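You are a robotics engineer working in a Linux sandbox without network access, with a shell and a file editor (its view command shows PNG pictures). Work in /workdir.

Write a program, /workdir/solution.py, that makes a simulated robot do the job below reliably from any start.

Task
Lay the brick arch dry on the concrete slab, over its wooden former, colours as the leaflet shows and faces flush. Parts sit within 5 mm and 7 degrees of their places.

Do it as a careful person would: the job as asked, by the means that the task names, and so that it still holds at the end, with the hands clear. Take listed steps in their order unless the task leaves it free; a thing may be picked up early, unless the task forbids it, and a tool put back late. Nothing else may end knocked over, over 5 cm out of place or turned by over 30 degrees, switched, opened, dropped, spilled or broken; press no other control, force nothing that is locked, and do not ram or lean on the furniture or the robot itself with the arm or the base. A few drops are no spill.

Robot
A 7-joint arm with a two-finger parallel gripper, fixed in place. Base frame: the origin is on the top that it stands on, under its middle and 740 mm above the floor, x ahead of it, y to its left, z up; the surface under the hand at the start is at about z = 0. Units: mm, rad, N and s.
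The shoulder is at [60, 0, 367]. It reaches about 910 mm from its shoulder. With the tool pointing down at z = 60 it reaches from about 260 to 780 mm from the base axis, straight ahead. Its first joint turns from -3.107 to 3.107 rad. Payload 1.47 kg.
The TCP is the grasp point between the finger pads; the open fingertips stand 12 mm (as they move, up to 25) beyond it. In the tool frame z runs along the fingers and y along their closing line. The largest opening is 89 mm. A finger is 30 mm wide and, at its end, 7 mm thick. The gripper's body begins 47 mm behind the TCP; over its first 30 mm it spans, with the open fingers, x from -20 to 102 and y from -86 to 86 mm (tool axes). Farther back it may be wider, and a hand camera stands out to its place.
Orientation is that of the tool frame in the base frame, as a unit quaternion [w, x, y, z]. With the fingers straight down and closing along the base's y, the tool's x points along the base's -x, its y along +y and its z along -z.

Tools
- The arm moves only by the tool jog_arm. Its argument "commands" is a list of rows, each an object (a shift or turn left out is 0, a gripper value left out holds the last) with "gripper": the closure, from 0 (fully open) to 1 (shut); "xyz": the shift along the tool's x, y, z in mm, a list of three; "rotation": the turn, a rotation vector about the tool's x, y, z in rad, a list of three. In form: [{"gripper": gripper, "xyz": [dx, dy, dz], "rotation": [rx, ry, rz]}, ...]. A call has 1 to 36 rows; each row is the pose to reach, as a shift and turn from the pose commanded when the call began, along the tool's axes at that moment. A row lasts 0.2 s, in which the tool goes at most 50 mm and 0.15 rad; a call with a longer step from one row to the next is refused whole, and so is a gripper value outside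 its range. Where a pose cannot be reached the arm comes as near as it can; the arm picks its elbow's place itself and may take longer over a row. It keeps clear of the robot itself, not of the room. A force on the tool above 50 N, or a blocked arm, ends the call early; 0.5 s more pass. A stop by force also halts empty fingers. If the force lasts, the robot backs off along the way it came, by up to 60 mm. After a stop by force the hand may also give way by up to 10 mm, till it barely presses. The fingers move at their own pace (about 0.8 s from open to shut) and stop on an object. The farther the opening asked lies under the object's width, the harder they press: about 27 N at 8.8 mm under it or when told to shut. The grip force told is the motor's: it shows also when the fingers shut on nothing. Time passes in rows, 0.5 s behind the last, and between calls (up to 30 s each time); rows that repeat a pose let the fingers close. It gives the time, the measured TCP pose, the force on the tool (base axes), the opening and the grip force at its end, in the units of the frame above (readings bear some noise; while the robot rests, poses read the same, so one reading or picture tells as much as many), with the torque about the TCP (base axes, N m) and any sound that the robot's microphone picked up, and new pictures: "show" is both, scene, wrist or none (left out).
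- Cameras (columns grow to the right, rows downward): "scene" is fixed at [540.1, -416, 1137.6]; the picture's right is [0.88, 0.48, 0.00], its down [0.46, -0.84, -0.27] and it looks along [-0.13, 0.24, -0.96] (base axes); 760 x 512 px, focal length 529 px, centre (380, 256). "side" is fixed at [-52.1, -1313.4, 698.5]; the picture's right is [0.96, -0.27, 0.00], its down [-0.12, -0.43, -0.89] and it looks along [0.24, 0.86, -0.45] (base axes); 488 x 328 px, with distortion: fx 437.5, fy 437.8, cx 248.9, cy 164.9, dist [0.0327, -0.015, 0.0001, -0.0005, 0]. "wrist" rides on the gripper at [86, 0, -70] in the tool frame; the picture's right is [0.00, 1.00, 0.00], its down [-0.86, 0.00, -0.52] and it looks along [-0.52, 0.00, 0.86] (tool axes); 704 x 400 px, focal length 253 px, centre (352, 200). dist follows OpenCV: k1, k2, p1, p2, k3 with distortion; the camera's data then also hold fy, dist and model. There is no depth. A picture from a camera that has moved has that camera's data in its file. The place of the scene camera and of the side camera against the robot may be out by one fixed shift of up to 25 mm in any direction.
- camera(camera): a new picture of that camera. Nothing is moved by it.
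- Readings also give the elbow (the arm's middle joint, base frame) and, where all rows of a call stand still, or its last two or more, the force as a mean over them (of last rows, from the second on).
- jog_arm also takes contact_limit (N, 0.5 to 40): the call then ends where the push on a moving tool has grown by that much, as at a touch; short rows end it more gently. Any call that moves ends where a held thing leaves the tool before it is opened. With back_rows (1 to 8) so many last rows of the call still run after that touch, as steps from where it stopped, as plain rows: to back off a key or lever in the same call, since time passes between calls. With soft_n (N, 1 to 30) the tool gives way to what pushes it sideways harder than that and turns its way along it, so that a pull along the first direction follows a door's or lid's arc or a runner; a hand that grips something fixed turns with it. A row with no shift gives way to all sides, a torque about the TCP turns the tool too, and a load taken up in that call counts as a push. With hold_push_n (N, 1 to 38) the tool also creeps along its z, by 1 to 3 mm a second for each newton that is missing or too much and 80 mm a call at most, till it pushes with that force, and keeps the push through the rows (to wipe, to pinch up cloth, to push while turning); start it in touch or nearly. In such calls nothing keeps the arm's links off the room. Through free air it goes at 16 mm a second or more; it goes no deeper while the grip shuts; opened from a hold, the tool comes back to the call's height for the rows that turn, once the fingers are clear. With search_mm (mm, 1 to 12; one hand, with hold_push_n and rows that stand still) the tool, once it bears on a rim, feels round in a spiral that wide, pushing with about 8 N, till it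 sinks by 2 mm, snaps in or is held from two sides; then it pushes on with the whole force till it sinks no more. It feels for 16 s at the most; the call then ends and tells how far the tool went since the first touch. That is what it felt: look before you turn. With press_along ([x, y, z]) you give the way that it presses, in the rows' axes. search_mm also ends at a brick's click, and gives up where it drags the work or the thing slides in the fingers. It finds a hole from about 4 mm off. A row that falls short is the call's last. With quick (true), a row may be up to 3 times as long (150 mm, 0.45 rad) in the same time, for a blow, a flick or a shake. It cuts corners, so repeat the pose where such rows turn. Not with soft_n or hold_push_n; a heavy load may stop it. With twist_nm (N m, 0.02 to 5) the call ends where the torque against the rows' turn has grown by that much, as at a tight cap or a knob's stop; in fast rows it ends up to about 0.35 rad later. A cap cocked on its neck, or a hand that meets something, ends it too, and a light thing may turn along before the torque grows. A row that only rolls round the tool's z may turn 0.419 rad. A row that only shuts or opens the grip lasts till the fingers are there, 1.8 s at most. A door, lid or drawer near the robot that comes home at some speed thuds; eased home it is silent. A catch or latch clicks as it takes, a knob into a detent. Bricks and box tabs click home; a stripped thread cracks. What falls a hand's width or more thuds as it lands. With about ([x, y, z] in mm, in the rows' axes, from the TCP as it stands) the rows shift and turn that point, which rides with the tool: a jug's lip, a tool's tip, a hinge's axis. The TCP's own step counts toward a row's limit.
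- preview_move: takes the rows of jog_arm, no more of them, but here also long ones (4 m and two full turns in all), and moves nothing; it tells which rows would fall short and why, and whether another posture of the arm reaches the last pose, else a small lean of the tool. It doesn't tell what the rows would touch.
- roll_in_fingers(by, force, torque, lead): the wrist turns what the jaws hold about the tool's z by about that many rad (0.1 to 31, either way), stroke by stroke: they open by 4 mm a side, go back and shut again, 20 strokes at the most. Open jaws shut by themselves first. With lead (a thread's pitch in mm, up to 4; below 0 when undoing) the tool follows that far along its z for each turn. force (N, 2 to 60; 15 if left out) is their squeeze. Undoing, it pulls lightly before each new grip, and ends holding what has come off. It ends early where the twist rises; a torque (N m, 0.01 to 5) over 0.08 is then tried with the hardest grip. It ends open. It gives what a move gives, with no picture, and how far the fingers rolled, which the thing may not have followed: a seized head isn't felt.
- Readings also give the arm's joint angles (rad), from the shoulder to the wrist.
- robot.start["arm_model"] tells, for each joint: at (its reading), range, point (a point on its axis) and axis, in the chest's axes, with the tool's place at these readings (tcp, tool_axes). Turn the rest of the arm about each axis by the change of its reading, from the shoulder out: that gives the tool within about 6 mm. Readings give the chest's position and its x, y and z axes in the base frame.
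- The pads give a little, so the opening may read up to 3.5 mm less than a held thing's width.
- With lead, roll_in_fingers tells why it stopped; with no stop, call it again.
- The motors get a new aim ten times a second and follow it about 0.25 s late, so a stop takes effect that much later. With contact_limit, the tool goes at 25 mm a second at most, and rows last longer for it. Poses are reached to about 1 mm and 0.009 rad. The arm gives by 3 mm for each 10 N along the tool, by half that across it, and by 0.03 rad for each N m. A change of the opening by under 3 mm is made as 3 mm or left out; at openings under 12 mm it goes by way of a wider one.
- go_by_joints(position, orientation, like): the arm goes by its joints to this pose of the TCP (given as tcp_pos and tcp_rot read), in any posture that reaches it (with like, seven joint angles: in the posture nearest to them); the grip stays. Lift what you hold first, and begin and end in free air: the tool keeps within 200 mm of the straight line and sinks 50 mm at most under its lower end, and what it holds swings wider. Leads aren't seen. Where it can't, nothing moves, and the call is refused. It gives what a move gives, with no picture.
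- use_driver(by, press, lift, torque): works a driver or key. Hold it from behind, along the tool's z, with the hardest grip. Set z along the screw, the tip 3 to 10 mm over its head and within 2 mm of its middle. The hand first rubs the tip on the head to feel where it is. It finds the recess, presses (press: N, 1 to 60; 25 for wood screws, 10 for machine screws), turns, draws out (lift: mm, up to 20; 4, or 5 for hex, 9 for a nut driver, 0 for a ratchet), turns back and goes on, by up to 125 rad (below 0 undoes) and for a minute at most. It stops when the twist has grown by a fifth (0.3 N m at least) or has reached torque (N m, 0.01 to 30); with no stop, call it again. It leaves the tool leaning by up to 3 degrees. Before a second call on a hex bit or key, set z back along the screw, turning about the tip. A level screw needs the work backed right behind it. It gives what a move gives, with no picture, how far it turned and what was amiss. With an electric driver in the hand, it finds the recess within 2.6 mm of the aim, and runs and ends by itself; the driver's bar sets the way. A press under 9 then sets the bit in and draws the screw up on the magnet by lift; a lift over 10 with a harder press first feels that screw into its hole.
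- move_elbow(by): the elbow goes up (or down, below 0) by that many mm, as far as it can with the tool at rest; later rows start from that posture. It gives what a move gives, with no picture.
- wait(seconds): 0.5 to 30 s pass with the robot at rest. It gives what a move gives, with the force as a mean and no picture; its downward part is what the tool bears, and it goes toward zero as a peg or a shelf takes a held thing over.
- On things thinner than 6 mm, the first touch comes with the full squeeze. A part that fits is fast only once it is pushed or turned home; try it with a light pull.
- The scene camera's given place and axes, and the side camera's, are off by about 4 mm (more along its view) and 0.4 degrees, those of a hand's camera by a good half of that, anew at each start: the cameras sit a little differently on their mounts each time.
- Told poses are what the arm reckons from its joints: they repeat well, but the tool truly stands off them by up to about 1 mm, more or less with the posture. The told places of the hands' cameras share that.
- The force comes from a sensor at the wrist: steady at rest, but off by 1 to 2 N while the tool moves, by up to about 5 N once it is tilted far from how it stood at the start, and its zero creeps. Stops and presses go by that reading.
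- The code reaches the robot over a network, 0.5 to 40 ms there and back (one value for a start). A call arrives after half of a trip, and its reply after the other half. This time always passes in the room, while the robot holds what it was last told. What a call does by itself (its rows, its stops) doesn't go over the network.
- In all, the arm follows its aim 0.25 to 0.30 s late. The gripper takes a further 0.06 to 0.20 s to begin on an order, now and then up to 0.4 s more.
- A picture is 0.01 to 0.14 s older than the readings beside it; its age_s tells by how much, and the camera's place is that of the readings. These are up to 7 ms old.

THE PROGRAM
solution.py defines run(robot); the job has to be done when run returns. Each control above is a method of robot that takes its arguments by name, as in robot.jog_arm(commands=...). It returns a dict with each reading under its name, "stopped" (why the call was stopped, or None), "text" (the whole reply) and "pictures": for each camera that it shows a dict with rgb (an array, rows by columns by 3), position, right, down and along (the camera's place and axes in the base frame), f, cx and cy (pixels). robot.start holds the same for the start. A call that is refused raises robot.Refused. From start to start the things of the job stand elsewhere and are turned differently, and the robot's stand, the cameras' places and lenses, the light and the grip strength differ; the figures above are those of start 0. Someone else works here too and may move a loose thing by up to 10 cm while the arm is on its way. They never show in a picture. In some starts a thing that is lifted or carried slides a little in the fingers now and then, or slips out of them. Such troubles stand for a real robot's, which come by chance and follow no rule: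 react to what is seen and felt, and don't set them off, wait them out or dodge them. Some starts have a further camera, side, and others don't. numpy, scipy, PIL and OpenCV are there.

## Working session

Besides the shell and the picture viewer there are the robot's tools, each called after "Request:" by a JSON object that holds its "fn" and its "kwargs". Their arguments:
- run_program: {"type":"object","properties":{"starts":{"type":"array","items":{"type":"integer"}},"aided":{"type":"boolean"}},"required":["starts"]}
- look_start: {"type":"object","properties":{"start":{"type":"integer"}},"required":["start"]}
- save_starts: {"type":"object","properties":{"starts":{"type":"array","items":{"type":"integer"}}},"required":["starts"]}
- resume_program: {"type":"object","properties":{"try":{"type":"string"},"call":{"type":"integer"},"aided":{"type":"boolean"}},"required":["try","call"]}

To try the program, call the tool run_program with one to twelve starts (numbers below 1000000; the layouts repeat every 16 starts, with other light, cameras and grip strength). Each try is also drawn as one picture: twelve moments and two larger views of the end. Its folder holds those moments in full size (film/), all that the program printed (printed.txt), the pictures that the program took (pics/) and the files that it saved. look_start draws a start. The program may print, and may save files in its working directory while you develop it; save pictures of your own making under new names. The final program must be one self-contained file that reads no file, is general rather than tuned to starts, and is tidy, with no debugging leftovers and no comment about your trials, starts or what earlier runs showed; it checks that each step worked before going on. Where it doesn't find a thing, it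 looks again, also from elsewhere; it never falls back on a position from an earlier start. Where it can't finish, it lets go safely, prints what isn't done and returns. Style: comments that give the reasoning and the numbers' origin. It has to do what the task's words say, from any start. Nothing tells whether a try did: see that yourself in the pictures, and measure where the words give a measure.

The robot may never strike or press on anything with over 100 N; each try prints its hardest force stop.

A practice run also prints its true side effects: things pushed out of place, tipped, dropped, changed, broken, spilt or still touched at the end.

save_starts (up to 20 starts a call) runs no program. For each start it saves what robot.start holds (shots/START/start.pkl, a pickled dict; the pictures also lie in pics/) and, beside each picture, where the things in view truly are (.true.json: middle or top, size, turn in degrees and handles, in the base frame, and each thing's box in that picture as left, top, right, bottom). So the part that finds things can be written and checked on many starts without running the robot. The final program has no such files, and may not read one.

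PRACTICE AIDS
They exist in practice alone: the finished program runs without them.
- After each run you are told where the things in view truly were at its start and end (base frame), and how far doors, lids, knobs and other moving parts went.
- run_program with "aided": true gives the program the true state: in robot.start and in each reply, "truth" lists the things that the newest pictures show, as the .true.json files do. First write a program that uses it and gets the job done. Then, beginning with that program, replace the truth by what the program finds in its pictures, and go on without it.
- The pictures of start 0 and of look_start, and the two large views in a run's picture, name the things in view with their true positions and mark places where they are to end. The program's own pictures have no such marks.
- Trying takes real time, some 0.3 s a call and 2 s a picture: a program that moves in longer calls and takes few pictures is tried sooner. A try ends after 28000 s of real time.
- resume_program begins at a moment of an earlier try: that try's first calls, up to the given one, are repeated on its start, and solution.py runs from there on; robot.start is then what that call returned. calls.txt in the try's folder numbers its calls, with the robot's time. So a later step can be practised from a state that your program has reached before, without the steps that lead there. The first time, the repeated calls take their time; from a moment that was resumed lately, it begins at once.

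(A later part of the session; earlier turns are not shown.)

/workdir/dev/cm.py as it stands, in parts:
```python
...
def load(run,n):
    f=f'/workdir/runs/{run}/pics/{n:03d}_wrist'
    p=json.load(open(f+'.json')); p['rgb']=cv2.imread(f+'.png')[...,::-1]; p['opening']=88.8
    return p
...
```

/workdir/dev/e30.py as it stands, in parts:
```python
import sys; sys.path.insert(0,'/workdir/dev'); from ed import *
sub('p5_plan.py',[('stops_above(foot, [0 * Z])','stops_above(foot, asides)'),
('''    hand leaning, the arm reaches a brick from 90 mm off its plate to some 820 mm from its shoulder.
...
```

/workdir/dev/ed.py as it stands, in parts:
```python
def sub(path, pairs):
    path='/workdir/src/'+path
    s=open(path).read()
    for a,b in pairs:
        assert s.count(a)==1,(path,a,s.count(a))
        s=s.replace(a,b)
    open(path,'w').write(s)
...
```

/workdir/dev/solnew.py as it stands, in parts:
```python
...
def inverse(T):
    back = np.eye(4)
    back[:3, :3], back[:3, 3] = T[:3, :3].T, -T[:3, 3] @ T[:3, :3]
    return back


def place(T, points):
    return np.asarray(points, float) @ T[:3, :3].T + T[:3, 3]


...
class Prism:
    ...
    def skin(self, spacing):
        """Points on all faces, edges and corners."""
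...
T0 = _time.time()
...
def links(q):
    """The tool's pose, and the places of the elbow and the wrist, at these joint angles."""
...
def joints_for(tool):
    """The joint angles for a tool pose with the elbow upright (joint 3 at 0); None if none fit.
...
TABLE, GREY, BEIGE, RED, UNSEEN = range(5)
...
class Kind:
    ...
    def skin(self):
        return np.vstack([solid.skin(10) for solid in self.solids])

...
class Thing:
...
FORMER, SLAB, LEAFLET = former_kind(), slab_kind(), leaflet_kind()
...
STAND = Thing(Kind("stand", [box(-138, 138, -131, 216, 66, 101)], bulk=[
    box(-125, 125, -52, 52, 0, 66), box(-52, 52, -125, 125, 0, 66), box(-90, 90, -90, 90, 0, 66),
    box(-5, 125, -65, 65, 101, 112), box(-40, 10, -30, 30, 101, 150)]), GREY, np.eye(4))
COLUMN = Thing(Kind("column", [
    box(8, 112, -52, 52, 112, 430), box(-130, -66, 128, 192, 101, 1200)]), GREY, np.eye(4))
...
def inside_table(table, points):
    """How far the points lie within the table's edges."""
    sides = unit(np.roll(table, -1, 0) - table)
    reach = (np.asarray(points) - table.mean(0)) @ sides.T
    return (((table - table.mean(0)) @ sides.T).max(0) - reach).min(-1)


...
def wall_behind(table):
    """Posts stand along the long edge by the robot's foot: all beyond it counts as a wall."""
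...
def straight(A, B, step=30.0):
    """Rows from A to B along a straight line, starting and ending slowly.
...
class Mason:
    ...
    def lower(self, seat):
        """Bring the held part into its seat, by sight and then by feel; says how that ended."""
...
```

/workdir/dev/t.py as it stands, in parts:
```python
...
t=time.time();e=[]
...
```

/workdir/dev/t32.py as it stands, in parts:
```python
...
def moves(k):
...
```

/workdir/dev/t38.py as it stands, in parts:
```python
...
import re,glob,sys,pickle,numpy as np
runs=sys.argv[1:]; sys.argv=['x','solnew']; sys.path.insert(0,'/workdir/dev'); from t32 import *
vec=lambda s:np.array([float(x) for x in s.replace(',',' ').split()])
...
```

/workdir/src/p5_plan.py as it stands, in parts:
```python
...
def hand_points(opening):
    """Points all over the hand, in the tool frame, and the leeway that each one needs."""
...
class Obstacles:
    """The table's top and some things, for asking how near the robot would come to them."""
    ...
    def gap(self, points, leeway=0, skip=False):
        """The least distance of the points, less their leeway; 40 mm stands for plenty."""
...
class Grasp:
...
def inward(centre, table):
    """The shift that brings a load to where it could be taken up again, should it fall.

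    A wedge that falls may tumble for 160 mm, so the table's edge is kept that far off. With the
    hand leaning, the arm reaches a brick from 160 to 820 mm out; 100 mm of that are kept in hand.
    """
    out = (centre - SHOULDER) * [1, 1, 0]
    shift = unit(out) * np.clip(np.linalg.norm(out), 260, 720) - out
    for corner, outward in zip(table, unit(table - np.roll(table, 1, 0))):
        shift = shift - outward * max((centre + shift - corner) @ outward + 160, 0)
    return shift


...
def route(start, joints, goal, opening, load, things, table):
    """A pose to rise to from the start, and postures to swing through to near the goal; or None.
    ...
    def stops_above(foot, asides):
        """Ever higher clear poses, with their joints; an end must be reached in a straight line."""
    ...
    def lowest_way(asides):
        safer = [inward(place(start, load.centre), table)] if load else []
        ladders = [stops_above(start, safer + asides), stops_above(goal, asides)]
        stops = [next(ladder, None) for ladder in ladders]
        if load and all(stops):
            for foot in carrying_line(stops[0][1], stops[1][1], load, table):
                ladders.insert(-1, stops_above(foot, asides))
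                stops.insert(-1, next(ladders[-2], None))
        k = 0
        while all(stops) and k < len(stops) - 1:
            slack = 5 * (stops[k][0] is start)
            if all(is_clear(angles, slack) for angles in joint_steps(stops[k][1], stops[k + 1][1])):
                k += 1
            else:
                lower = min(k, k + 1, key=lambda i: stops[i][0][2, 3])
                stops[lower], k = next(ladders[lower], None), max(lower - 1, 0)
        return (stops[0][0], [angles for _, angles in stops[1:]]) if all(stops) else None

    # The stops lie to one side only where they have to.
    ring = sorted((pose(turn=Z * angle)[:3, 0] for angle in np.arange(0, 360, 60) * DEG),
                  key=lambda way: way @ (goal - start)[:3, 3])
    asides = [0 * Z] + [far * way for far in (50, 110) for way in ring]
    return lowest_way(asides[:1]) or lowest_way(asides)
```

```bash
cd /workdir && cat > dev/t39.py <<'E'
# carry heights near the slab, by variant of route(); usage: t39.py module variant
import sys,inspect; sys.path.insert(0,'/workdir/dev'); from t32 import *
src=inspect.getsource(S.route); v=sys.argv[2]
if v=='B': src=src.replace("stops_above(goal, asides)]","stops_above(goal, NEAR[:4] if load and len(asides)==1 else asides)]").replace("    return lowest_way(asides[:1])","    NEAR=asides\n    return lowest_way(asides[:1])")
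if v=='C': src=src.replace("stops_above(goal, asides)]","stops_above(goal, NEAR[:7] if load and len(asides)==1 else asides)]").replace("    return lowest_way(asides[:1])","    NEAR=asides\n    return lowest_way(asides[:1])")
if v=='D': src=src.replace("stops_above(goal, asides)]","stops_above(goal, NEAR[:7] if load and len(asides)==1 else asides)]").replace("ladders.insert(-1, stops_above(foot, asides))","ladders.insert(-1, stops_above(foot, NEAR[:7] if len(asides)==1 else asides))").replace("    return lowest_way(asides[:1])","    NEAR=asides\n    return lowest_way(asides[:1])")
exec(src,vars(S)); route=S.route
tot={}; T0=time.time()
for k in range(16):
    table,ms=moves(k)
    for ts,kind,held,width,start,goal in ms:
        things=[wall_behind(table),STAND,COLUMN]+[Thing(KINDS[a],c,T) for a,c,T in ts]
        slab=next(t for t in things if t.kind is SLAB); load=Thing(KINDS[kind],RED,held)
        way=route(start,None,goal,width,load,things,table)
        qs=[joints_for(way[0]),*way[1]]; P=[place(start,load.centre)]
        for a,b in zip(qs,qs[1:]): P+=[place(links(q)[0],load.centre) for q in np.linspace(a,b,30)]
        P=np.array(P+[place(goal,load.centre)]); s=np.r_[0,np.cumsum(np.linalg.norm(np.diff(P,axis=0),axis=1))]; u=np.arange(0,s[-1],5); P=np.c_[[np.interp(u,s,P[:,i]) for i in range(3)]].T
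        L=place(inverse(slab.T),P); edge=inside_table(table,P); over=(abs(L[:,0])<210)&(abs(L[:,1])<=80)
        name='SWKF'[kind]
        tot.setdefault(name,[]).append([*5*np.array([len(u),((edge<130)&(P[:,2]>120)).sum(),(over&(P[:,2]>160)).sum(),(P[:,2]>200).sum()]),P[:,2].max(),len(way[1])*10])
for k,x in tot.items(): print(v,k,len(x),'path, edge<130, near slab above 160, above 200, top, hops*10:',np.mean(x,0).round())
print(round(time.time()-T0),'s')
E
(python3 dev/t39.py solnew A; python3 dev/t39.py solnew C) > v/o1.txt 2>&1 &
(python3 dev/t39.py solnew B; python3 dev/t39.py solnew D; python3 dev/t39.py soldev O) > v/o2.txt 2>&1; wait; cat v/o1.txt v/o2.txt
```

```text
A F 16 path, edge<130, near slab above 160, above 200, top, hops*10: [661.  11. 219. 515. 212.  57.]
A S 103 path, edge<130, near slab above 160, above 200, top, hops*10: [420.  19. 100.  63. 197.  30.]
A W 136 path, edge<130, near slab above 160, above 200, top, hops*10: [436.   1. 178. 167. 246.  38.]
A K 21 path, edge<130, near slab above 160, above 200, top, hops*10: [632.   1. 301. 342. 333.  52.]
27 s
C F 16 path, edge<130, near slab above 160, above 200, top, hops*10: [661.  11. 219. 515. 212.  57.]
C S 103 path, edge<130, near slab above 160, above 200, top, hops*10: [359.  13.  45.  34. 156.  27.]
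C W 136 path, edge<130, near slab above 160, above 200, top, hops*10: [422.   1. 152. 160. 237.  36.]
C K 21 path, edge<130, near slab above 160, above 200, top, hops*10: [603.   1. 267. 313. 310.  53.]
25 s
B F 16 path, edge<130, near slab above 160, above 200, top, hops*10: [661.  11. 219. 515. 212.  57.]
B S 103 path, edge<130, near slab above 160, above 200, top, hops*10: [362.  14.  50.  44. 159.  27.]
B W 136 path, edge<130, near slab above 160, above 200, top, hops*10: [422.   1. 151. 160. 238.  36.]
B K 21 path, edge<130, near slab above 160, above 200, top, hops*10: [601.   1. 267. 309. 312.  53.]
25 s
D F 16 path, edge<130, near slab above 160, above 200, top, hops*10: [661.  11. 219. 515. 212.  57.]
D S 103 path, edge<130, near slab above 160, above 200, top, hops*10: [350.   9.  28.  19. 144.  27.]
D W 136 path, edge<130, near slab above 160, above 200, top, hops*10: [426.   2. 152. 161. 236.  36.]
D K 21 path, edge<130, near slab above 160, above 200, top, hops*10: [608.  14. 254. 285. 302.  53.]
36 s
O F 16 path, edge<130, near slab above 160, above 200, top, hops*10: [657.  38. 209. 516. 213.  26.]
O S 103 path, edge<130, near slab above 160, above 200, top, hops*10: [421.  63.  98.  68. 193.  15.]
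O W 136 path, edge<130, near slab above 160, above 200, top, hops*10: [442.  36. 156. 207. 247.  18.]
O K 21 path, edge<130, near slab above 160, above 200, top, hops*10: [634.  73. 232. 367. 328.  21.]
28 s
```

```bash
cd /workdir && python3 - <<'E'
import sys; sys.path.insert(0,'dev')
from ed import *
sub('p5_plan.py',[("""    # The stops lie to one side only where they have to.
""","""    # The stops lie to one side where they have to, or by 50 mm where that keeps a load lower.
"""),("return lowest_way(asides[:1]) or lowest_way(asides)","return lowest_way(asides[:7 if load else 1]) or lowest_way(asides)")])
E
./build.sh >/dev/null; cp solution.py dev/solnew.py; cp v/final_026.py solution.py
python3 dev/t39.py solnew E & python3 dev/t33.py solnew; wait; cat dev/t15.py
```

```text
E F 16 path, edge<130, near slab above 160, above 200, top, hops*10: [661.  11. 219. 515. 212.  57.]
E S 103 path, edge<130, near slab above 160, above 200, top, hops*10: [350.   9.  28.  19. 144.  28.]
E W 136 path, edge<130, near slab above 160, above 200, top, hops*10: [427.   2. 152. 161. 236.  36.]
E K 21 path, edge<130, near slab above 160, above 200, top, hops*10: [608.  14. 254. 285. 302.  53.]
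37 s
front over behind high+edge plate, mm per carry [ 98. 102.  16.  21.   0.] path 425 fails 0 hops 3.5 s 38
# dense clearance of the straight ends of each planned route, over the 16 layouts
from pt import *
import pt
RUNS=['012_start%d'%k for k in range(6)]+['013_start%d'%k for k in range(6,16)]
orig=solution.route; rows=[]
def spy(start,joints,goal,opening,load,things,table):
    t0=time.time(); way=orig(start,joints,goal,opening,load,things,table); dt=time.time()-t0
    if way:
        ob=Obstacles(things); pts,lee=hand_points(2*round(opening/2))
        if load: c=place(load.T,np.vstack([s.skin(3) for s in load.kind.solids])); pts=np.vstack([pts,c]); lee=np.r_[lee,np.zeros(len(c))]
        for name,foot,up in (('start',start,way[0]),('goal',goal,links(way[1][-1])[0])):
            g=[ob.gap(place(T,pts),lee) for T in [foot,*straight(foot,up,2)]]
            if min(g)<min(g[0]-1.5,6): print('   ',name,load and str(load),foot[:3,3].round(),(up-foot)[:3,3].round(),'foot %.1f min %.1f'%(g[0],min(g)))
    rows.append(dt)
    return way
pt.route=spy
for run in RUNS[int(sys.argv[1])::2]:
    t0=time.time(); out=play(world(run)); print(run,len(out),[o for o in out if 'NOROUTE' in o or 'TROUBLE' in o],'route max %.1fs'%max(rows),flush=True); rows.clear()
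```

View /workdir/v/a.png

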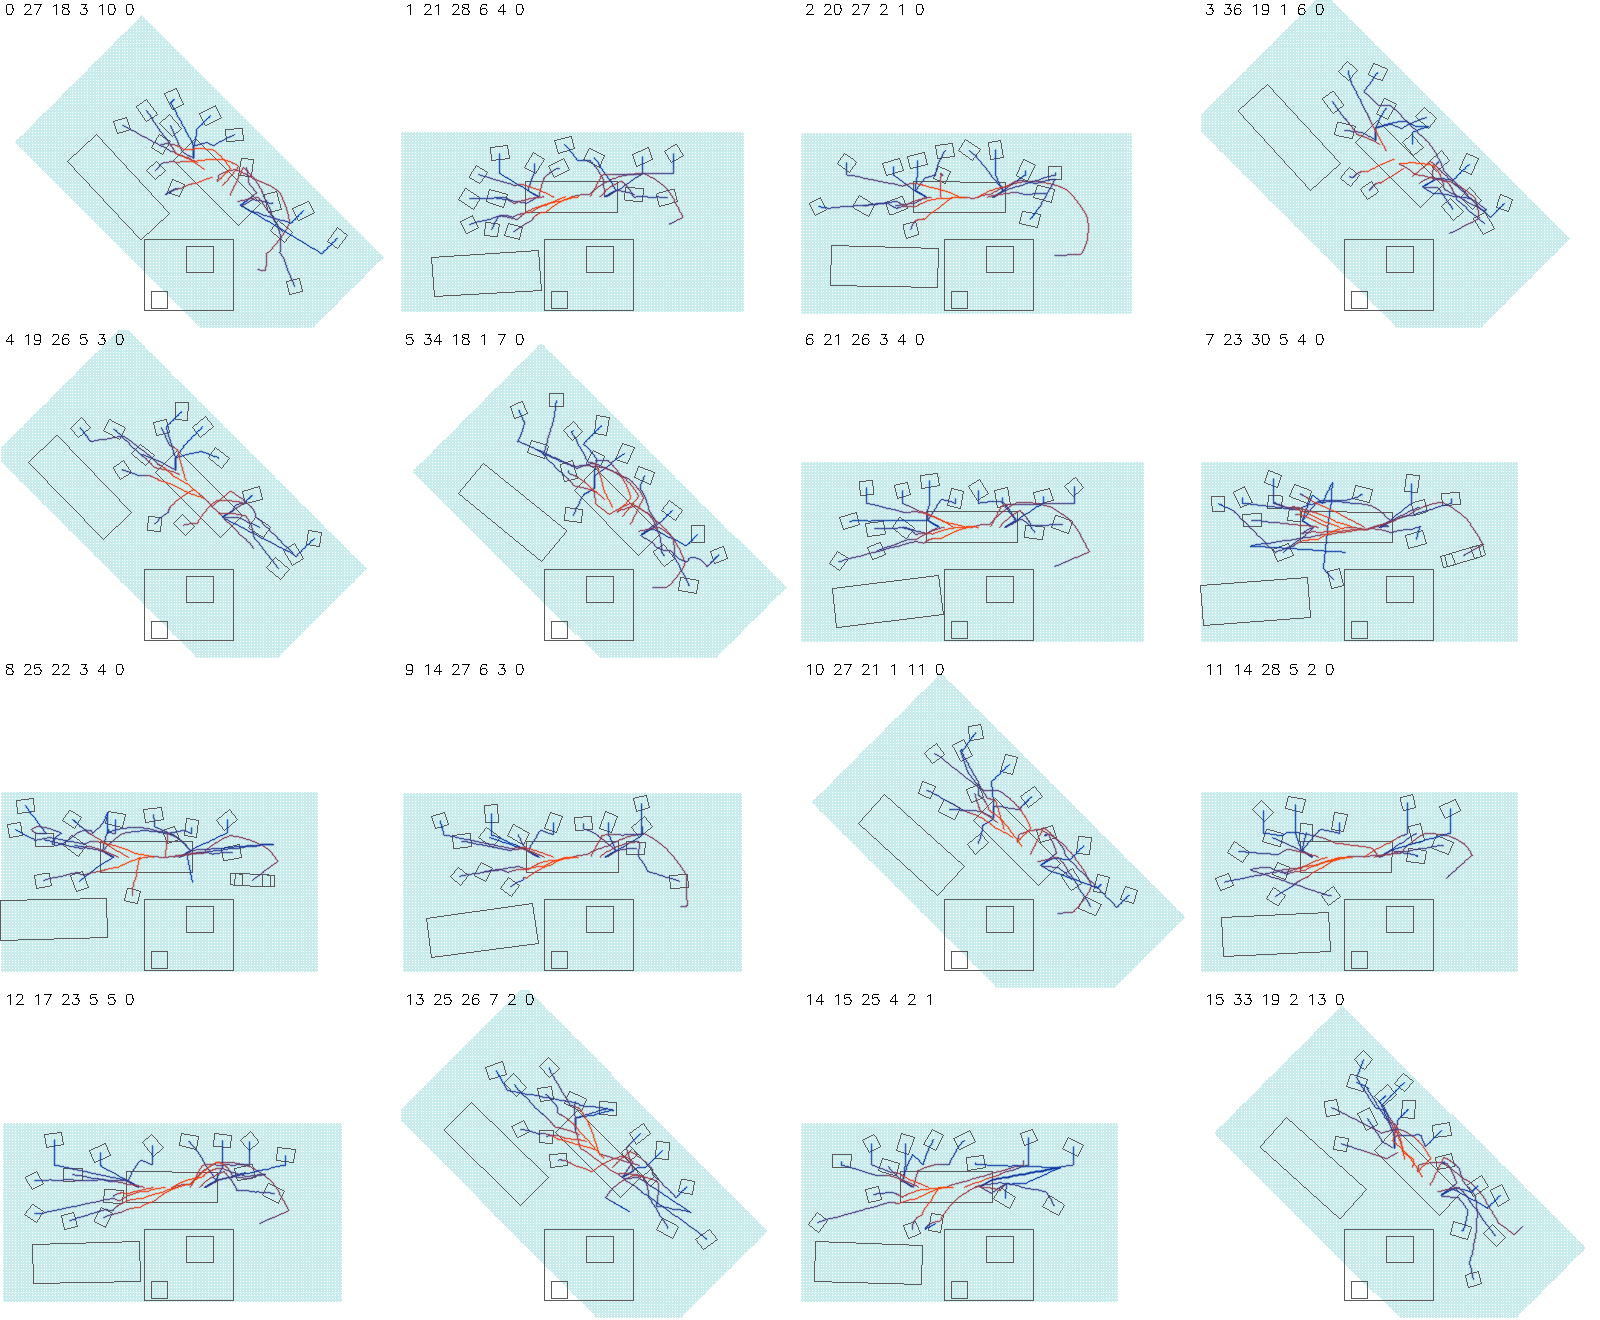

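```bash
cd /workdir && cat > dev/t40.py <<'E'
# dense clearances of whole planned carries, also with the load 2 mm off in the fingers
import sys; sys.path.insert(0,'/workdir/dev'); from t32 import *
mins={'start':[], 'goal':[], 'swing':[]}; slant=0; n=0
for k in range(16):
    table,ms=moves(k)
    for ts,kind,held,width,start,goal in ms:
        things=[wall_behind(table),STAND,COLUMN]+[Thing(KINDS[a],c,T) for a,c,T in ts]
        load=Thing(KINDS[kind],RED,held); way=route(start,None,goal,width,load,things,table)
        ob=Obstacles(things); pts,lee=hand_points(2*round(width/2)); c=place(load.T,np.vstack([s.skin(3) for s in load.kind.solids])); pts=np.vstack([pts,c]); lee=np.r_[lee,np.zeros(len(c))]
        n+=1
        for name,foot,up in (('start',start,way[0]),('goal',goal,links(way[1][-1])[0])):
            g=[ob.gap(place(T,pts),lee) for T in [foot,*straight(foot,up,2)]]; mins[name].append(min(g))
            if name=='goal': slant+=np.linalg.norm((up-foot)[:2,3])>20
            if min(g)<min(g[0]-1.5,6): print('   ',k,name,str(load),foot[:3,3].round(),(up-foot)[:3,3].round(),'foot %.1f min %.1f'%(g[0],min(g)))
        qs=[joints_for(way[0]),*way[1]]
        mins['swing'].append(min(ob.gap(place(links(q)[0],pts),lee) for a,b in zip(qs,qs[1:]) for q in np.linspace(a,b,12)))
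print(n,'slanted goals',slant,{k:np.percentile(v,[0,2,10,50]).round(1).tolist() for k,v in mins.items()})
E
python3 dev/t40.py solnew > v/o1.txt & python3 dev/t40.py soldev > v/o2.txt; wait; cat v/o1.txt; echo; cat v/o2.txt
```

```text
276 slanted goals 148 {'start': [5.7, 11.6, 21.2, 40.0], 'goal': [5.3, 5.4, 7.5, 16.0], 'swing': [19.0, 20.0, 20.5, 23.9]}

276 slanted goals 67 {'start': [5.7, 14.2, 24.5, 40.0], 'goal': [5.1, 5.4, 7.5, 15.9], 'swing': [19.7, 20.4, 21.4, 26.7]}
```

```bash
cd /workdir && python3 - <<'E'
import sys; sys.path.insert(0,'dev')
from ed import *
sub('p5_plan.py',[("""    A wedge that falls may tumble for 160 mm, so the table's edge is kept that far off. With the
    hand leaning, the arm reaches a brick from 160 to 820 mm out; 100 mm of that are kept in hand.
""","""    A brick may tumble for two or three of its lengths, so 160 mm are kept from the table's edge.
    With the hand leaning, the arm reaches one from 160 to 820 mm out; 100 mm of that are spare.
""")])
E
./build.sh final; awk 'length>100' solution.py; python3 dev/unused.py; cp solution.py v/final_032.py; rm -rf v/src_032; cp -r src v/src_032
```

```text
2270 solution.py
unused def run
```

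Request:
{"fn": "run_program", "kwargs": {"starts": [1408,1409,1410,1411,1412,1413,1414,1415,1416,1417,1418,1419]}}

```text
start 1408: the program ran to its end; ended at 717 s after 520 calls; force stops 0; side effects: none; picture: runs/032_start1408/film.png
truly, at the start (base frame, mm): wooden former middle [22.0, -223.0, 87.0], turned 28.0 degrees; red straight brick middle [421.0, -181.0, 15.0], turned 173.0 degrees; red straight brick middle [549.0, -134.0, 15.0], turned -86.0 degrees; beige straight brick middle [252.0, -405.0, 15.0], turned -64.0 degrees; beige straight brick middle [625.0, -41.0, 15.0], turned 117.0 degrees; red straight brick middle [145.0, -539.0, 15.0], turned 143.0 degrees; red straight brick middle [689.0, 100.0, 15.0], turned 25.0 degrees; beige wedge brick middle [286.0, -284.0, 20.0], turned 14.0 degrees; beige wedge brick middle [585.0, 115.0, 20.0], turned 42.0 degrees; red wedge brick middle [171.0, -319.0, 20.0], turned 50.0 degrees; red wedge brick middle [644.0, 210.0, 20.0], turned 34.0 degrees; beige wedge brick middle [-45.0, -370.0, 33.0], turned -78.0 degrees; beige wedge brick middle [586.0, 306.0, 33.0], turned 108.0 degrees; red wedge brick middle [339.0, 93.0, 33.0], turned 160.0 degrees; red wedge brick middle [408.0, 173.0, 33.0], turned -48.0 degrees; grey keystone middle [512.0, 153.0, 42.0], turned 148.0 degrees
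truly, at the end (base frame, mm): wooden former middle [365.0, -67.0, 109.0], turned 45.0 degrees; red straight brick middle [278.0, -154.0, 37.0], turned -135.0 degrees; red straight brick middle [451.0, 18.0, 37.0], turned 45.0 degrees; beige straight brick middle [279.0, -153.0, 67.0], turned -135.0 degrees; beige straight brick middle [450.0, 19.0, 67.0], turned -135.0 degrees; red straight brick middle [278.0, -154.0, 97.0], turned -135.0 degrees; red straight brick middle [450.0, 19.0, 97.0], turned -135.0 degrees; beige wedge brick middle [282.0, -150.0, 132.0], turned 45.0 degrees; beige wedge brick middle [448.0, 15.0, 132.0], turned 45.0 degrees; red wedge brick middle [292.0, -141.0, 171.0], turned 45.0 degrees; red wedge brick middle [438.0, 5.0, 171.0], turned 45.0 degrees; beige wedge brick middle [311.0, -122.0, 202.0], turned -135.0 degrees; beige wedge brick middle [419.0, -13.0, 202.0], turned -135.0 degrees; red wedge brick middle [395.0, -38.0, 223.0], turned -135.0 degrees; red wedge brick middle [336.0, -97.0, 222.0], turned -135.0 degrees; grey keystone middle [364.0, -69.0, 239.0], turned 45.0 degrees
A grasp has come to nothing.
The red straight brick is no longer where it was on the table.
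The arch is laid.

start 1409: the program ran to its end; ended at 627 s after 468 calls; force stops 0; side effects: none; picture: runs/032_start1409/film.png
truly, at the start (base frame, mm): wooden former middle [197.0, -271.0, 87.0], turned 84.0 degrees; red straight brick middle [510.0, 138.0, 15.0], turned -74.0 degrees; red straight brick middle [419.0, 160.0, 15.0], turned -62.0 degrees; beige straight brick middle [458.0, 23.0, 15.0], turned 64.0 degrees; beige straight brick middle [477.0, 393.0, 15.0], turned -82.0 degrees; red straight brick middle [462.0, -167.0, 15.0], turned -68.0 degrees; red straight brick middle [438.0, 256.0, 15.0], turned -33.0 degrees; beige wedge brick middle [315.0, -133.0, 20.0], turned 85.0 degrees; beige wedge brick middle [299.0, 403.0, 20.0], turned 73.0 degrees; red wedge brick middle [302.0, -262.0, 20.0], turned 106.0 degrees; red wedge brick middle [297.0, 510.0, 20.0], turned 57.0 degrees; beige wedge brick middle [476.0, -291.0, 33.0], turned -60.0 degrees; beige wedge brick middle [393.0, 477.0, 33.0], turned 148.0 degrees; red wedge brick middle [197.0, 511.0, 33.0], turned 25.0 degrees; red wedge brick middle [177.0, 424.0, 33.0], turned 84.0 degrees; grey keystone middle [170.0, 337.0, 42.0], turned 73.0 degrees
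truly, at the end (base frame, mm): wooden former middle [305.0, 109.0, 109.0], turned -90.0 degrees; red straight brick middle [305.0, -12.0, 97.0], turned -90.0 degrees; red straight brick middle [304.0, 232.0, 37.0], turned 90.0 degrees; beige straight brick middle [305.0, -11.0, 67.0], turned -90.0 degrees; beige straight brick middle [305.0, 231.0, 67.0], turned -90.0 degrees; red straight brick middle [305.0, -12.0, 37.0], turned 90.0 degrees; red straight brick middle [304.0, 231.0, 97.0], turned -90.0 degrees; beige wedge brick middle [306.0, -7.0, 132.0], turned 90.0 degrees; beige wedge brick middle [305.0, 228.0, 132.0], turned 90.0 degrees; red wedge brick middle [306.0, 7.0, 171.0], turned 90.0 degrees; red wedge brick middle [305.0, 212.0, 170.0], turned 90.0 degrees; beige wedge brick middle [306.0, 33.0, 202.0], turned 90.0 degrees; beige wedge brick middle [305.0, 186.0, 202.0], turned -90.0 degrees; red wedge brick middle [306.0, 151.0, 222.0], turned 90.0 degrees; red wedge brick middle [306.0, 69.0, 223.0], turned 90.0 degrees; grey keystone middle [305.0, 109.0, 239.0], turned -90.0 degrees
The arch is laid.

start 1410: the program ran to its end; ended at 729 s after 564 calls; force stops 0; side effects: none; picture: runs/032_start1410/film.png
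truly, at the start (base frame, mm): wooden former middle [75.0, -212.0, 87.0], turned -24.0 degrees; red straight brick middle [490.0, 121.0, 15.0], turned -125.0 degrees; red straight brick middle [487.0, 217.0, 15.0], turned -83.0 degrees; beige straight brick middle [491.0, 18.0, 15.0], turned 9.0 degrees; beige straight brick middle [449.0, 325.0, 15.0], turned 105.0 degrees; red straight brick middle [410.0, -100.0, 15.0], turned 153.0 degrees; red straight brick middle [423.0, 420.0, 15.0], turned 108.0 degrees; beige wedge brick middle [220.0, -115.0, 20.0], turned 79.0 degrees; beige wedge brick middle [272.0, 406.0, 20.0], turned 110.0 degrees; red wedge brick middle [320.0, -173.0, 20.0], turned 76.0 degrees; red wedge brick middle [269.0, 534.0, 20.0], turned 58.0 degrees; beige wedge brick middle [402.0, -215.0, 33.0], turned 90.0 degrees; beige wedge brick middle [392.0, 228.0, 33.0], turned -23.0 degrees; red wedge brick middle [177.0, 350.0, 33.0], turned -165.0 degrees; red wedge brick middle [268.0, 714.0, 33.0], turned -152.0 degrees; grey keystone middle [440.0, 601.0, 42.0], turned 54.0 degrees
truly, at the end (base frame, mm): wooden former middle [306.0, 161.0, 109.0], turned 90.0 degrees; red straight brick middle [305.0, 37.0, 37.0], turned -90.0 degrees; red straight brick middle [306.0, 281.0, 97.0], turned 90.0 degrees; beige straight brick middle [305.0, 38.0, 67.0], turned 90.0 degrees; beige straight brick middle [306.0, 281.0, 67.0], turned 90.0 degrees; red straight brick middle [306.0, 39.0, 97.0], turned 90.0 degrees; red straight brick middle [305.0, 281.0, 37.0], turned 90.0 degrees; beige wedge brick middle [306.0, 84.0, 202.0], turned 90.0 degrees; beige wedge brick middle [306.0, 277.0, 132.0], turned 90.0 degrees; red wedge brick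 middle [306.0, 58.0, 170.0], turned 90.0 degrees; red wedge brick middle [306.0, 263.0, 171.0], turned 90.0 degrees; beige wedge brick middle [306.0, 43.0, 132.0], turned -90.0 degrees; beige wedge brick middle [306.0, 237.0, 202.0], turned -90.0 degrees; red wedge brick middle [305.0, 202.0, 223.0], turned -90.0 degrees; red wedge brick middle [306.0, 121.0, 223.0], turned 90.0 degrees; grey keystone middle [305.0, 162.0, 239.0], turned 90.0 degrees
A grasp has come to nothing.
The beige wedge brick is no longer where it was on the table.
The red wedge brick has slipped out of the fingers.
The arch is laid.

start 1411: the program ran to its end; ended at 723 s after 516 calls; force stops 0; side effects: none; picture: runs/032_start1411/film.png
truly, at the start (base frame, mm): wooden former middle [163.0, -195.0, 87.0], turned 40.0 degrees; red straight brick middle [445.0, -152.0, 15.0], turned -48.0 degrees; red straight brick middle [509.0, -49.0, 15.0], turned -141.0 degrees; beige straight brick middle [433.0, -270.0, 15.0], turned 156.0 degrees; beige straight brick middle [650.0, 54.0, 15.0], turned 151.0 degrees; red straight brick middle [298.0, -279.0, 15.0], turned -135.0 degrees; red straight brick middle [615.0, -103.0, 15.0], turned 47.0 degrees; beige wedge brick middle [258.0, -204.0, 20.0], turned 43.0 degrees; beige wedge brick middle [564.0, 215.0, 20.0], turned 78.0 degrees; red wedge brick middle [201.0, -329.0, 20.0], turned 30.0 degrees; red wedge brick middle [674.0, 260.0, 20.0], turned 37.0 degrees; beige wedge brick middle [280.0, -409.0, 33.0], turned -19.0 degrees; beige wedge brick middle [797.0, 203.0, 33.0], turned 48.0 degrees; red wedge brick middle [330.0, 119.0, 33.0], turned -55.0 degrees; red wedge brick middle [384.0, 195.0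, 33.0], turned 142.0 degrees; grey keystone middle [793.0, 87.0, 42.0], turned -114.0 degrees
truly, at the end (base frame, mm): wooden former middle [435.0, 4.0, 109.0], turned -135.0 degrees; red straight brick middle [349.0, -83.0, 37.0], turned -135.0 degrees; red straight brick middle [349.0, -82.0, 97.0], turned -135.0 degrees; beige straight brick middle [348.0, -83.0, 67.0], turned -135.0 degrees; beige straight brick middle [521.0, 90.0, 67.0], turned -135.0 degrees; red straight brick middle [521.0, 90.0, 97.0], turned -135.0 degrees; red straight brick middle [521.0, 90.0, 37.0], turned 45.0 degrees; beige wedge brick middle [352.0, -80.0, 132.0], turned 45.0 degrees; beige wedge brick middle [518.0, 88.0, 132.0], turned 45.0 degrees; red wedge brick middle [362.0, -69.0, 170.0], turned 45.0 degrees; red wedge brick middle [507.0, 76.0, 170.0], turned 45.0 degrees; beige wedge brick middle [381.0, -51.0, 202.0], turned -135.0 degrees; beige wedge brick middle [488.0, 59.0, 202.0], turned 45.0 degrees; red wedge brick middle [463.0, 32.0, 223.0], turned 45.0 degrees; red wedge brick middle [405.0, -25.0, 222.0], turned -135.0 degrees; grey keystone middle [845.0, 168.0, 22.0], turned -124.0 degrees
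A grasp has come to nothing.
The grey keystone is no longer where it was on the table.
No move is left, so all is looked at again.
Stopped: there is no way to bring a grey keystone.
Not laid: grey keystone

start 1412: the program ran to its end; ended at 760 s after 563 calls; force stops 0; side effects: none; picture: runs/032_start1412/film.png
truly, at the start (base frame, mm): wooden former middle [211.0, -198.0, 50.0], turned 43.0 degrees; red straight brick middle [575.0, -74.0, 15.0], turned 51.0 degrees; red straight brick middle [430.0, -204.0, 15.0], turned 103.0 degrees; beige straight brick middle [312.0, 64.0, 15.0], turned 45.0 degrees; beige straight brick middle [697.0, -11.0, 15.0], turned 131.0 degrees; red straight brick middle [196.0, -366.0, 15.0], turned -148.0 degrees; red straight brick middle [758.0, 70.0, 15.0], turned -2.0 degrees; beige wedge brick middle [304.0, -231.0, 20.0], turned 57.0 degrees; beige wedge brick middle [587.0, 222.0, 20.0], turned 50.0 degrees; red wedge brick middle [143.0, -305.0, 20.0], turned 48.0 degrees; red wedge brick middle [688.0, 334.0, 20.0], turned 60.0 degrees; beige wedge brick middle [260.0, -446.0, 33.0], turned 172.0 degrees; beige wedge brick middle [695.0, 150.0, 33.0], turned 12.0 degrees; red wedge brick middle [529.0, 306.0, 33.0], turned -148.0 degrees; red wedge brick middle [318.0, 177.0, 33.0], turned 176.0 degrees; grey keystone middle [696.0, 468.0, 42.0], turned -47.0 degrees
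truly, at the end (base frame, mm): wooden former middle [435.0, 3.0, 109.0], turned 45.0 degrees; red straight brick middle [521.0, 89.0, 97.0], turned 45.0 degrees; red straight brick middle [350.0, -82.0, 37.0], turned 45.0 degrees; beige straight brick middle [349.0, -82.0, 67.0], turned -135.0 degrees; beige straight brick middle [521.0, 89.0, 67.0], turned -135.0 degrees; red straight brick middle [350.0, -83.0, 97.0], turned -135.0 degrees; red straight brick middle [521.0, 89.0, 37.0], turned -135.0 degrees; beige wedge brick middle [518.0, 87.0, 132.0], turned -135.0 degrees; beige wedge brick middle [381.0, -51.0, 202.0], turned 45.0 degrees; red wedge brick middle [363.0, -70.0, 171.0], turned 45.0 degrees; red wedge brick middle [507.0, 76.0, 170.0], turned 45.0 degrees; beige wedge brick middle [352.0, -80.0, 132.0], turned -135.0 degrees; beige wedge brick middle [489.0, 58.0, 202.0], turned 45.0 degrees; red wedge brick middle [407.0, -25.0, 223.0], turned -135.0 degrees; red wedge brick middle [465.0, 32.0, 222.0], turned -135.0 degrees; grey keystone middle [435.0, 5.0, 239.0], turned -135.0 degrees
The beige wedge brick has slipped out of the fingers.
The arch is laid.

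start 1413: the program ran to its end; ended at 721 s after 522 calls; force stops 0; side effects: none; picture: runs/032_start1413/film.png
truly, at the start (base frame, mm): wooden former middle [67.0, -205.0, 87.0], turned 38.0 degrees; red straight brick middle [703.0, -6.0, 15.0], turned 172.0 degrees; red straight brick middle [370.0, -282.0, 15.0], turned 53.0 degrees; beige straight brick middle [509.0, -174.0, 15.0], turned -111.0 degrees; beige straight brick middle [593.0, -97.0, 15.0], turned 159.0 degrees; red straight brick middle [278.0, -383.0, 15.0], turned 179.0 degrees; red straight brick middle [351.0, 104.0, 15.0], turned 83.0 degrees; beige wedge brick middle [195.0, -249.0, 20.0], turned 37.0 degrees; beige wedge brick middle [521.0, 124.0, 20.0], turned 15.0 degrees; red wedge brick middle [77.0, -346.0, 20.0], turned 80.0 degrees; red wedge brick middle [608.0, 243.0, 20.0], turned 72.0 degrees; beige wedge brick middle [196.0, -465.0, 33.0], turned 109.0 degrees; beige wedge brick middle [802.0, 172.0, 33.0], turned 89.0 degrees; red wedge brick middle [762.0, 320.0, 33.0], turned 113.0 degrees; red wedge brick middle [682.0, 106.0, 33.0], turned -48.0 degrees; grey keystone middle [566.0, 18.0, 42.0], turned 151.0 degrees
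truly, at the end (base frame, mm): wooden former middle [365.0, -67.0, 109.0], turned 45.0 degrees; red straight brick middle [451.0, 20.0, 97.0], turned -135.0 degrees; red straight brick middle [278.0, -153.0, 37.0], turned 45.0 degrees; beige straight brick middle [279.0, -152.0, 67.0], turned -135.0 degrees; beige straight brick middle [450.0, 18.0, 67.0], turned -135.0 degrees; red straight brick middle [279.0, -153.0, 97.0], turned -135.0 degrees; red straight brick middle [451.0, 19.0, 37.0], turned 45.0 degrees; beige wedge brick middle [447.0, 17.0, 132.0], turned -135.0 degrees; beige wedge brick middle [419.0, -13.0, 202.0], turned 45.0 degrees; red wedge brick middle [292.0, -139.0, 170.0], turned 45.0 degrees; red wedge brick middle [437.0, 6.0, 170.0], turned 45.0 degrees; beige wedge brick middle [281.0, -151.0, 132.0], turned 45.0 degrees; beige wedge brick middle [311.0, -122.0, 201.0], turned -135.0 degrees; red wedge brick middle [337.0, -96.0, 223.0], turned 45.0 degrees; red wedge brick middle [394.0, -38.0, 222.0], turned 45.0 degrees; grey keystone middle [366.0, -66.0, 239.0], turned -135.0 degrees
The arch is laid.

start 1414: the program ran to its end; ended at 662 s after 493 calls; force stops 0; side effects: none; picture: runs/032_start1414/film.png
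truly, at the start (base frame, mm): wooden former middle [151.0, -215.0, 87.0], turned 73.0 degrees; red straight brick middle [450.0, 85.0, 15.0], turned -147.0 degrees; red straight brick middle [416.0, 173.0, 15.0], turned -12.0 degrees; beige straight brick middle [421.0, -10.0, 15.0], turned -169.0 degrees; beige straight brick middle [487.0, 276.0, 15.0], turned 98.0 degrees; red straight brick middle [424.0, -169.0, 15.0], turned 104.0 degrees; red straight brick middle [327.0, 589.0, 15.0], turned -74.0 degrees; beige wedge brick middle [285.0, -134.0, 20.0], turned 84.0 degrees; beige wedge brick middle [300.0, 378.0, 20.0], turned 53.0 degrees; red wedge brick middle [316.0, -242.0, 20.0], turned 71.0 degrees; red wedge brick middle [299.0, 487.0, 20.0], turned 97.0 degrees; beige wedge brick middle [463.0, -291.0, 33.0], turned 132.0 degrees; beige wedge brick middle [449.0, 382.0, 33.0], turned -76.0 degrees; red wedge brick middle [458.0, 523.0, 33.0], turned 5.0 degrees; red wedge brick middle [211.0, 484.0, 33.0], turned -69.0 degrees; grey keystone middle [172.0, 632.0, 42.0], turned -32.0 degrees
truly, at the end (base frame, mm): wooden former middle [305.0, 111.0, 109.0], turned -90.0 degrees; red straight brick middle [306.0, -10.0, 37.0], turned 90.0 degrees; red straight brick middle [305.0, 232.0, 37.0], turned 90.0 degrees; beige straight brick middle [305.0, -11.0, 67.0], turned -90.0 degrees; beige straight brick middle [305.0, 231.0, 67.0], turned -90.0 degrees; red straight brick middle [305.0, -12.0, 97.0], turned -90.0 degrees; red straight brick middle [305.0, 231.0, 97.0], turned 90.0 degrees; beige wedge brick middle [305.0, -8.0, 132.0], turned 90.0 degrees; beige wedge brick middle [305.0, 227.0, 132.0], turned 90.0 degrees; red wedge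 brick middle [305.0, 8.0, 170.0], turned 90.0 degrees; red wedge brick middle [305.0, 152.0, 223.0], turned 90.0 degrees; beige wedge brick middle [305.0, 34.0, 202.0], turned -90.0 degrees; beige wedge brick middle [305.0, 187.0, 202.0], turned 90.0 degrees; red wedge brick middle [305.0, 70.0, 223.0], turned -90.0 degrees; red wedge brick middle [305.0, 213.0, 171.0], turned 90.0 degrees; grey keystone middle [306.0, 111.0, 239.0], turned 90.0 degrees
A grasp has come to nothing.
The red straight brick is no longer where it was on the table.
The arch is laid.

start 1415: the program ran to its end; ended at 825 s after 595 calls; force stops 0; side effects: none; picture: runs/032_start1415/film.png
truly, at the start (base frame, mm): wooden former middle [194.0, -248.0, 87.0], turned -73.0 degrees; red straight brick middle [204.0, 213.0, 15.0], turned -166.0 degrees; red straight brick middle [103.0, 252.0, 15.0], turned -167.0 degrees; beige straight brick middle [436.0, 147.0, 15.0], turned -103.0 degrees; beige straight brick middle [423.0, 616.0, 15.0], turned 26.0 degrees; red straight brick middle [477.0, -47.0, 15.0], turned 173.0 degrees; red straight brick middle [205.0, 458.0, 15.0], turned -69.0 degrees; beige wedge brick middle [257.0, -60.0, 20.0], turned 106.0 degrees; beige wedge brick middle [435.0, 388.0, 20.0], turned 69.0 degrees; red wedge brick middle [416.0, -200.0, 20.0], turned 94.0 degrees; red wedge brick middle [331.0, 578.0, 20.0], turned 91.0 degrees; beige wedge brick middle [384.0, -76.0, 33.0], turned 106.0 degrees; beige wedge brick middle [354.0, 411.0, 33.0], turned -98.0 degrees; red wedge brick middle [404.0, 490.0, 33.0], turned 86.0 degrees; red wedge brick middle [494.0, 498.0, 33.0], turned -111.0 degrees; grey keystone middle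 [396.0, 713.0, 42.0], turned 2.0 degrees
truly, at the end (base frame, mm): wooden former middle [306.0, 209.0, 109.0], turned 90.0 degrees; red straight brick middle [306.0, 89.0, 97.0], turned -90.0 degrees; red straight brick middle [306.0, 331.0, 97.0], turned -90.0 degrees; beige straight brick middle [306.0, 332.0, 67.0], turned 90.0 degrees; beige straight brick middle [306.0, 89.0, 67.0], turned 90.0 degrees; red straight brick middle [306.0, 89.0, 37.0], turned 90.0 degrees; red straight brick middle [305.0, 331.0, 37.0], turned -90.0 degrees; beige wedge brick middle [306.0, 327.0, 132.0], turned -90.0 degrees; beige wedge brick middle [306.0, 133.0, 202.0], turned -90.0 degrees; red wedge brick middle [307.0, 107.0, 170.0], turned 90.0 degrees; red wedge brick middle [306.0, 312.0, 170.0], turned 90.0 degrees; beige wedge brick middle [306.0, 91.0, 132.0], turned -90.0 degrees; beige wedge brick middle [306.0, 286.0, 202.0], turned 90.0 degrees; red wedge brick middle [306.0, 251.0, 222.0], turned -90.0 degrees; red wedge brick middle [307.0, 168.0, 222.0], turned 90.0 degrees; grey keystone middle [305.0, 211.0, 239.0], turned 90.0 degrees
The arch is laid.

start 1416: the program ran to its end; ended at 764 s after 551 calls; force stops 0; side effects: none; picture: runs/032_start1416/film.png
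truly, at the start (base frame, mm): wooden former middle [216.0, -206.0, 87.0], turned -92.0 degrees; red straight brick middle [471.0, 183.0, 15.0], turned 99.0 degrees; red straight brick middle [453.0, 332.0, 15.0], turned 78.0 degrees; beige straight brick middle [420.0, 34.0, 15.0], turned 173.0 degrees; beige straight brick middle [506.0, 685.0, 15.0], turned 96.0 degrees; red straight brick middle [452.0, -105.0, 15.0], turned 129.0 degrees; red straight brick middle [210.0, 472.0, 15.0], turned 21.0 degrees; beige wedge brick middle [206.0, 33.0, 20.0], turned 84.0 degrees; beige wedge brick middle [349.0, 489.0, 20.0], turned 54.0 degrees; red wedge brick middle [322.0, -122.0, 20.0], turned 102.0 degrees; red wedge brick middle [373.0, 608.0, 20.0], turned 92.0 degrees; beige wedge brick middle [392.0, 114.0, 33.0], turned 21.0 degrees; beige wedge brick middle [454.0, 502.0, 33.0], turned -123.0 degrees; red wedge brick middle [154.0, 265.0, 33.0], turned 78.0 degrees; red wedge brick middle [412.0, 726.0, 33.0], turned -172.0 degrees; grey keystone middle [213.0, 615.0, 42.0], turned 98.0 degrees
truly, at the end (base frame, mm): wooden former middle [305.0, 209.0, 109.0], turned -90.0 degrees; red straight brick middle [305.0, 88.0, 37.0], turned -89.0 degrees; red straight brick middle [305.0, 331.0, 37.0], turned -90.0 degrees; beige straight brick middle [304.0, 331.0, 67.0], turned -90.0 degrees; beige straight brick middle [306.0, 89.0, 67.0], turned -90.0 degrees; red straight brick middle [305.0, 89.0, 97.0], turned 90.0 degrees; red straight brick middle [306.0, 331.0, 97.0], turned 90.0 degrees; beige wedge brick middle [306.0, 93.0, 132.0], turned 90.0 degrees; beige wedge brick middle [305.0, 327.0, 132.0], turned 90.0 degrees; red wedge brick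 middle [306.0, 106.0, 171.0], turned 90.0 degrees; red wedge brick middle [305.0, 312.0, 170.0], turned 90.0 degrees; beige wedge brick middle [305.0, 133.0, 202.0], turned 90.0 degrees; beige wedge brick middle [305.0, 286.0, 202.0], turned -90.0 degrees; red wedge brick middle [305.0, 250.0, 223.0], turned -90.0 degrees; red wedge brick middle [305.0, 169.0, 223.0], turned 90.0 degrees; grey keystone middle [305.0, 209.0, 239.0], turned -90.0 degrees
The arch is laid.

start 1417: the program ran to its end; ended at 681 s after 522 calls; force stops 0; side effects: none; picture: runs/032_start1417/film.png
truly, at the start (base frame, mm): wooden former middle [110.0, -314.0, 87.0], turned 90.0 degrees; red straight brick middle [437.0, 66.0, 15.0], turned -85.0 degrees; red straight brick middle [441.0, 183.0, 15.0], turned -20.0 degrees; beige straight brick middle [442.0, -33.0, 15.0], turned -21.0 degrees; beige straight brick middle [382.0, 435.0, 15.0], turned 54.0 degrees; red straight brick middle [425.0, -164.0, 15.0], turned 128.0 degrees; red straight brick middle [475.0, 426.0, 15.0], turned 3.0 degrees; beige wedge brick middle [340.0, -138.0, 20.0], turned 89.0 degrees; beige wedge brick middle [392.0, 319.0, 20.0], turned 60.0 degrees; red wedge brick middle [210.0, -308.0, 20.0], turned 94.0 degrees; red wedge brick middle [368.0, 541.0, 20.0], turned 97.0 degrees; beige wedge brick middle [517.0, -163.0, 33.0], turned -77.0 degrees; beige wedge brick middle [449.0, 628.0, 33.0], turned -73.0 degrees; red wedge brick middle [229.0, 553.0, 33.0], turned -130.0 degrees; red wedge brick middle [189.0, 353.0, 33.0], turned -36.0 degrees; grey keystone middle [246.0, 458.0, 42.0], turned 151.0 degrees
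truly, at the end (base frame, mm): wooden former middle [305.0, 110.0, 109.0], turned -90.0 degrees; red straight brick middle [305.0, -9.0, 37.0], turned -90.0 degrees; red straight brick middle [306.0, 232.0, 37.0], turned 90.0 degrees; beige straight brick middle [304.0, -9.0, 67.0], turned -90.0 degrees; beige straight brick middle [306.0, 232.0, 67.0], turned 90.0 degrees; red straight brick middle [305.0, -12.0, 97.0], turned -90.0 degrees; red straight brick middle [305.0, 233.0, 97.0], turned 90.0 degrees; beige wedge brick middle [305.0, -7.0, 132.0], turned 90.0 degrees; beige wedge brick middle [306.0, 229.0, 132.0], turned 90.0 degrees; red wedge brick middle [306.0, 8.0, 170.0], turned 90.0 degrees; red wedge brick middle [305.0, 213.0, 170.0], turned 90.0 degrees; beige wedge brick middle [305.0, 34.0, 202.0], turned -90.0 degrees; beige wedge brick middle [306.0, 187.0, 201.0], turned -90.0 degrees; red wedge brick middle [305.0, 71.0, 223.0], turned -90.0 degrees; red wedge brick middle [305.0, 152.0, 222.0], turned 90.0 degrees; grey keystone middle [305.0, 112.0, 239.0], turned 90.0 degrees
The beige straight brick has slipped out of the fingers.
A grasp has come to nothing.
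The beige straight brick is no longer where it was on the table.
The arch is laid.

start 1418: the program ran to its end; ended at 759 s after 521 calls; force stops 0; side effects: none; picture: runs/032_start1418/film.png
truly, at the start (base frame, mm): wooden former middle [84.0, -223.0, 87.0], turned 38.0 degrees; red straight brick middle [395.0, -181.0, 15.0], turned 108.0 degrees; red straight brick middle [357.0, 86.0, 15.0], turned 131.0 degrees; beige straight brick middle [541.0, -123.0, 15.0], turned 127.0 degrees; beige straight brick middle [350.0, -328.0, 15.0], turned 174.0 degrees; red straight brick middle [199.0, -397.0, 15.0], turned 168.0 degrees; red straight brick middle [668.0, -35.0, 15.0], turned -16.0 degrees; beige wedge brick middle [219.0, -279.0, 20.0], turned 32.0 degrees; beige wedge brick middle [489.0, 197.0, 20.0], turned 61.0 degrees; red wedge brick middle [113.0, -351.0, 20.0], turned 65.0 degrees; red wedge brick middle [722.0, 147.0, 20.0], turned 30.0 degrees; beige wedge brick middle [156.0, -505.0, 33.0], turned 162.0 degrees; beige wedge brick middle [794.0, 96.0, 33.0], turned -171.0 degrees; red wedge brick middle [554.0, 99.0, 33.0], turned -158.0 degrees; red wedge brick middle [567.0, 288.0, 33.0], turned 68.0 degrees; grey keystone middle [710.0, 257.0, 42.0], turned -53.0 degrees
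truly, at the end (base frame, mm): wooden former middle [364.0, -67.0, 109.0], turned 45.0 degrees; red straight brick middle [279.0, -153.0, 37.0], turned 45.0 degrees; red straight brick middle [450.0, 19.0, 97.0], turned 45.0 degrees; beige straight brick middle [449.0, 19.0, 67.0], turned 45.0 degrees; beige straight brick middle [278.0, -153.0, 67.0], turned -135.0 degrees; red straight brick middle [278.0, -153.0, 97.0], turned 45.0 degrees; red straight brick middle [448.0, 18.0, 37.0], turned -135.0 degrees; beige wedge brick middle [281.0, -150.0, 132.0], turned 45.0 degrees; beige wedge brick middle [447.0, 16.0, 132.0], turned 45.0 degrees; red wedge brick middle [292.0, -140.0, 171.0], turned 45.0 degrees; red wedge brick middle [334.0, -96.0, 223.0], turned -135.0 degrees; beige wedge brick middle [310.0, -122.0, 202.0], turned 45.0 degrees; beige wedge brick middle [417.0, -13.0, 202.0], turned -135.0 degrees; red wedge brick middle [436.0, 5.0, 170.0], turned 45.0 degrees; red wedge brick middle [392.0, -38.0, 223.0], turned -135.0 degrees; grey keystone middle [364.0, -67.0, 239.0], turned -135.0 degrees
A grasp has come to nothing.
The beige straight brick is no longer where it was on the table.
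The arch is laid.

start 1419: the program ran to its end; ended at 688 s after 514 calls; force stops 0; side effects: none; picture: runs/032_start1419/film.png
truly, at the start (base frame, mm): wooden former middle [222.0, -183.0, 87.0], turned -81.0 degrees; red straight brick middle [513.0, 408.0, 15.0], turned 77.0 degrees; red straight brick middle [443.0, 237.0, 15.0], turned 169.0 degrees; beige straight brick middle [494.0, -197.0, 15.0], turned -64.0 degrees; beige straight brick middle [401.0, 366.0, 15.0], turned 179.0 degrees; red straight brick middle [399.0, -67.0, 15.0], turned 15.0 degrees; red straight brick middle [486.0, 535.0, 15.0], turned -135.0 degrees; beige wedge brick middle [308.0, -66.0, 20.0], turned 82.0 degrees; beige wedge brick middle [380.0, 494.0, 20.0], turned 75.0 degrees; red wedge brick middle [351.0, -167.0, 20.0], turned 68.0 degrees; red wedge brick middle [323.0, 630.0, 20.0], turned 56.0 degrees; beige wedge brick middle [518.0, -32.0, 33.0], turned 13.0 degrees; beige wedge brick middle [249.0, 464.0, 33.0], turned 70.0 degrees; red wedge brick middle [150.0, 485.0, 33.0], turned 57.0 degrees; red wedge brick middle [205.0, 687.0, 33.0], turned -68.0 degrees; grey keystone middle [153.0, 269.0, 42.0], turned 128.0 degrees
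truly, at the end (base frame, mm): wooden former middle [305.0, 211.0, 109.0], turned -90.0 degrees; red straight brick middle [305.0, 332.0, 97.0], turned 90.0 degrees; red straight brick middle [305.0, 330.0, 37.0], turned -90.0 degrees; beige straight brick middle [305.0, 89.0, 67.0], turned 90.0 degrees; beige straight brick middle [305.0, 332.0, 67.0], turned 90.0 degrees; red straight brick middle [304.0, 88.0, 37.0], turned 90.0 degrees; red straight brick middle [305.0, 89.0, 97.0], turned 90.0 degrees; beige wedge brick middle [305.0, 93.0, 132.0], turned 90.0 degrees; beige wedge brick middle [305.0, 328.0, 132.0], turned 90.0 degrees; red wedge brick middle [305.0, 108.0, 170.0], turned 90.0 degrees; red wedge brick middle [305.0, 314.0, 171.0], turned 90.0 degrees; beige wedge brick middle [305.0, 134.0, 202.0], turned -90.0 degrees; beige wedge brick middle [305.0, 287.0, 201.0], turned 90.0 degrees; red wedge brick middle [305.0, 251.0, 223.0], turned 90.0 degrees; red wedge brick middle [305.0, 170.0, 223.0], turned -90.0 degrees; grey keystone middle [304.0, 210.0, 239.0], turned 90.0 degrees
The red wedge brick has slipped out of the fingers.
The arch is laid.
```

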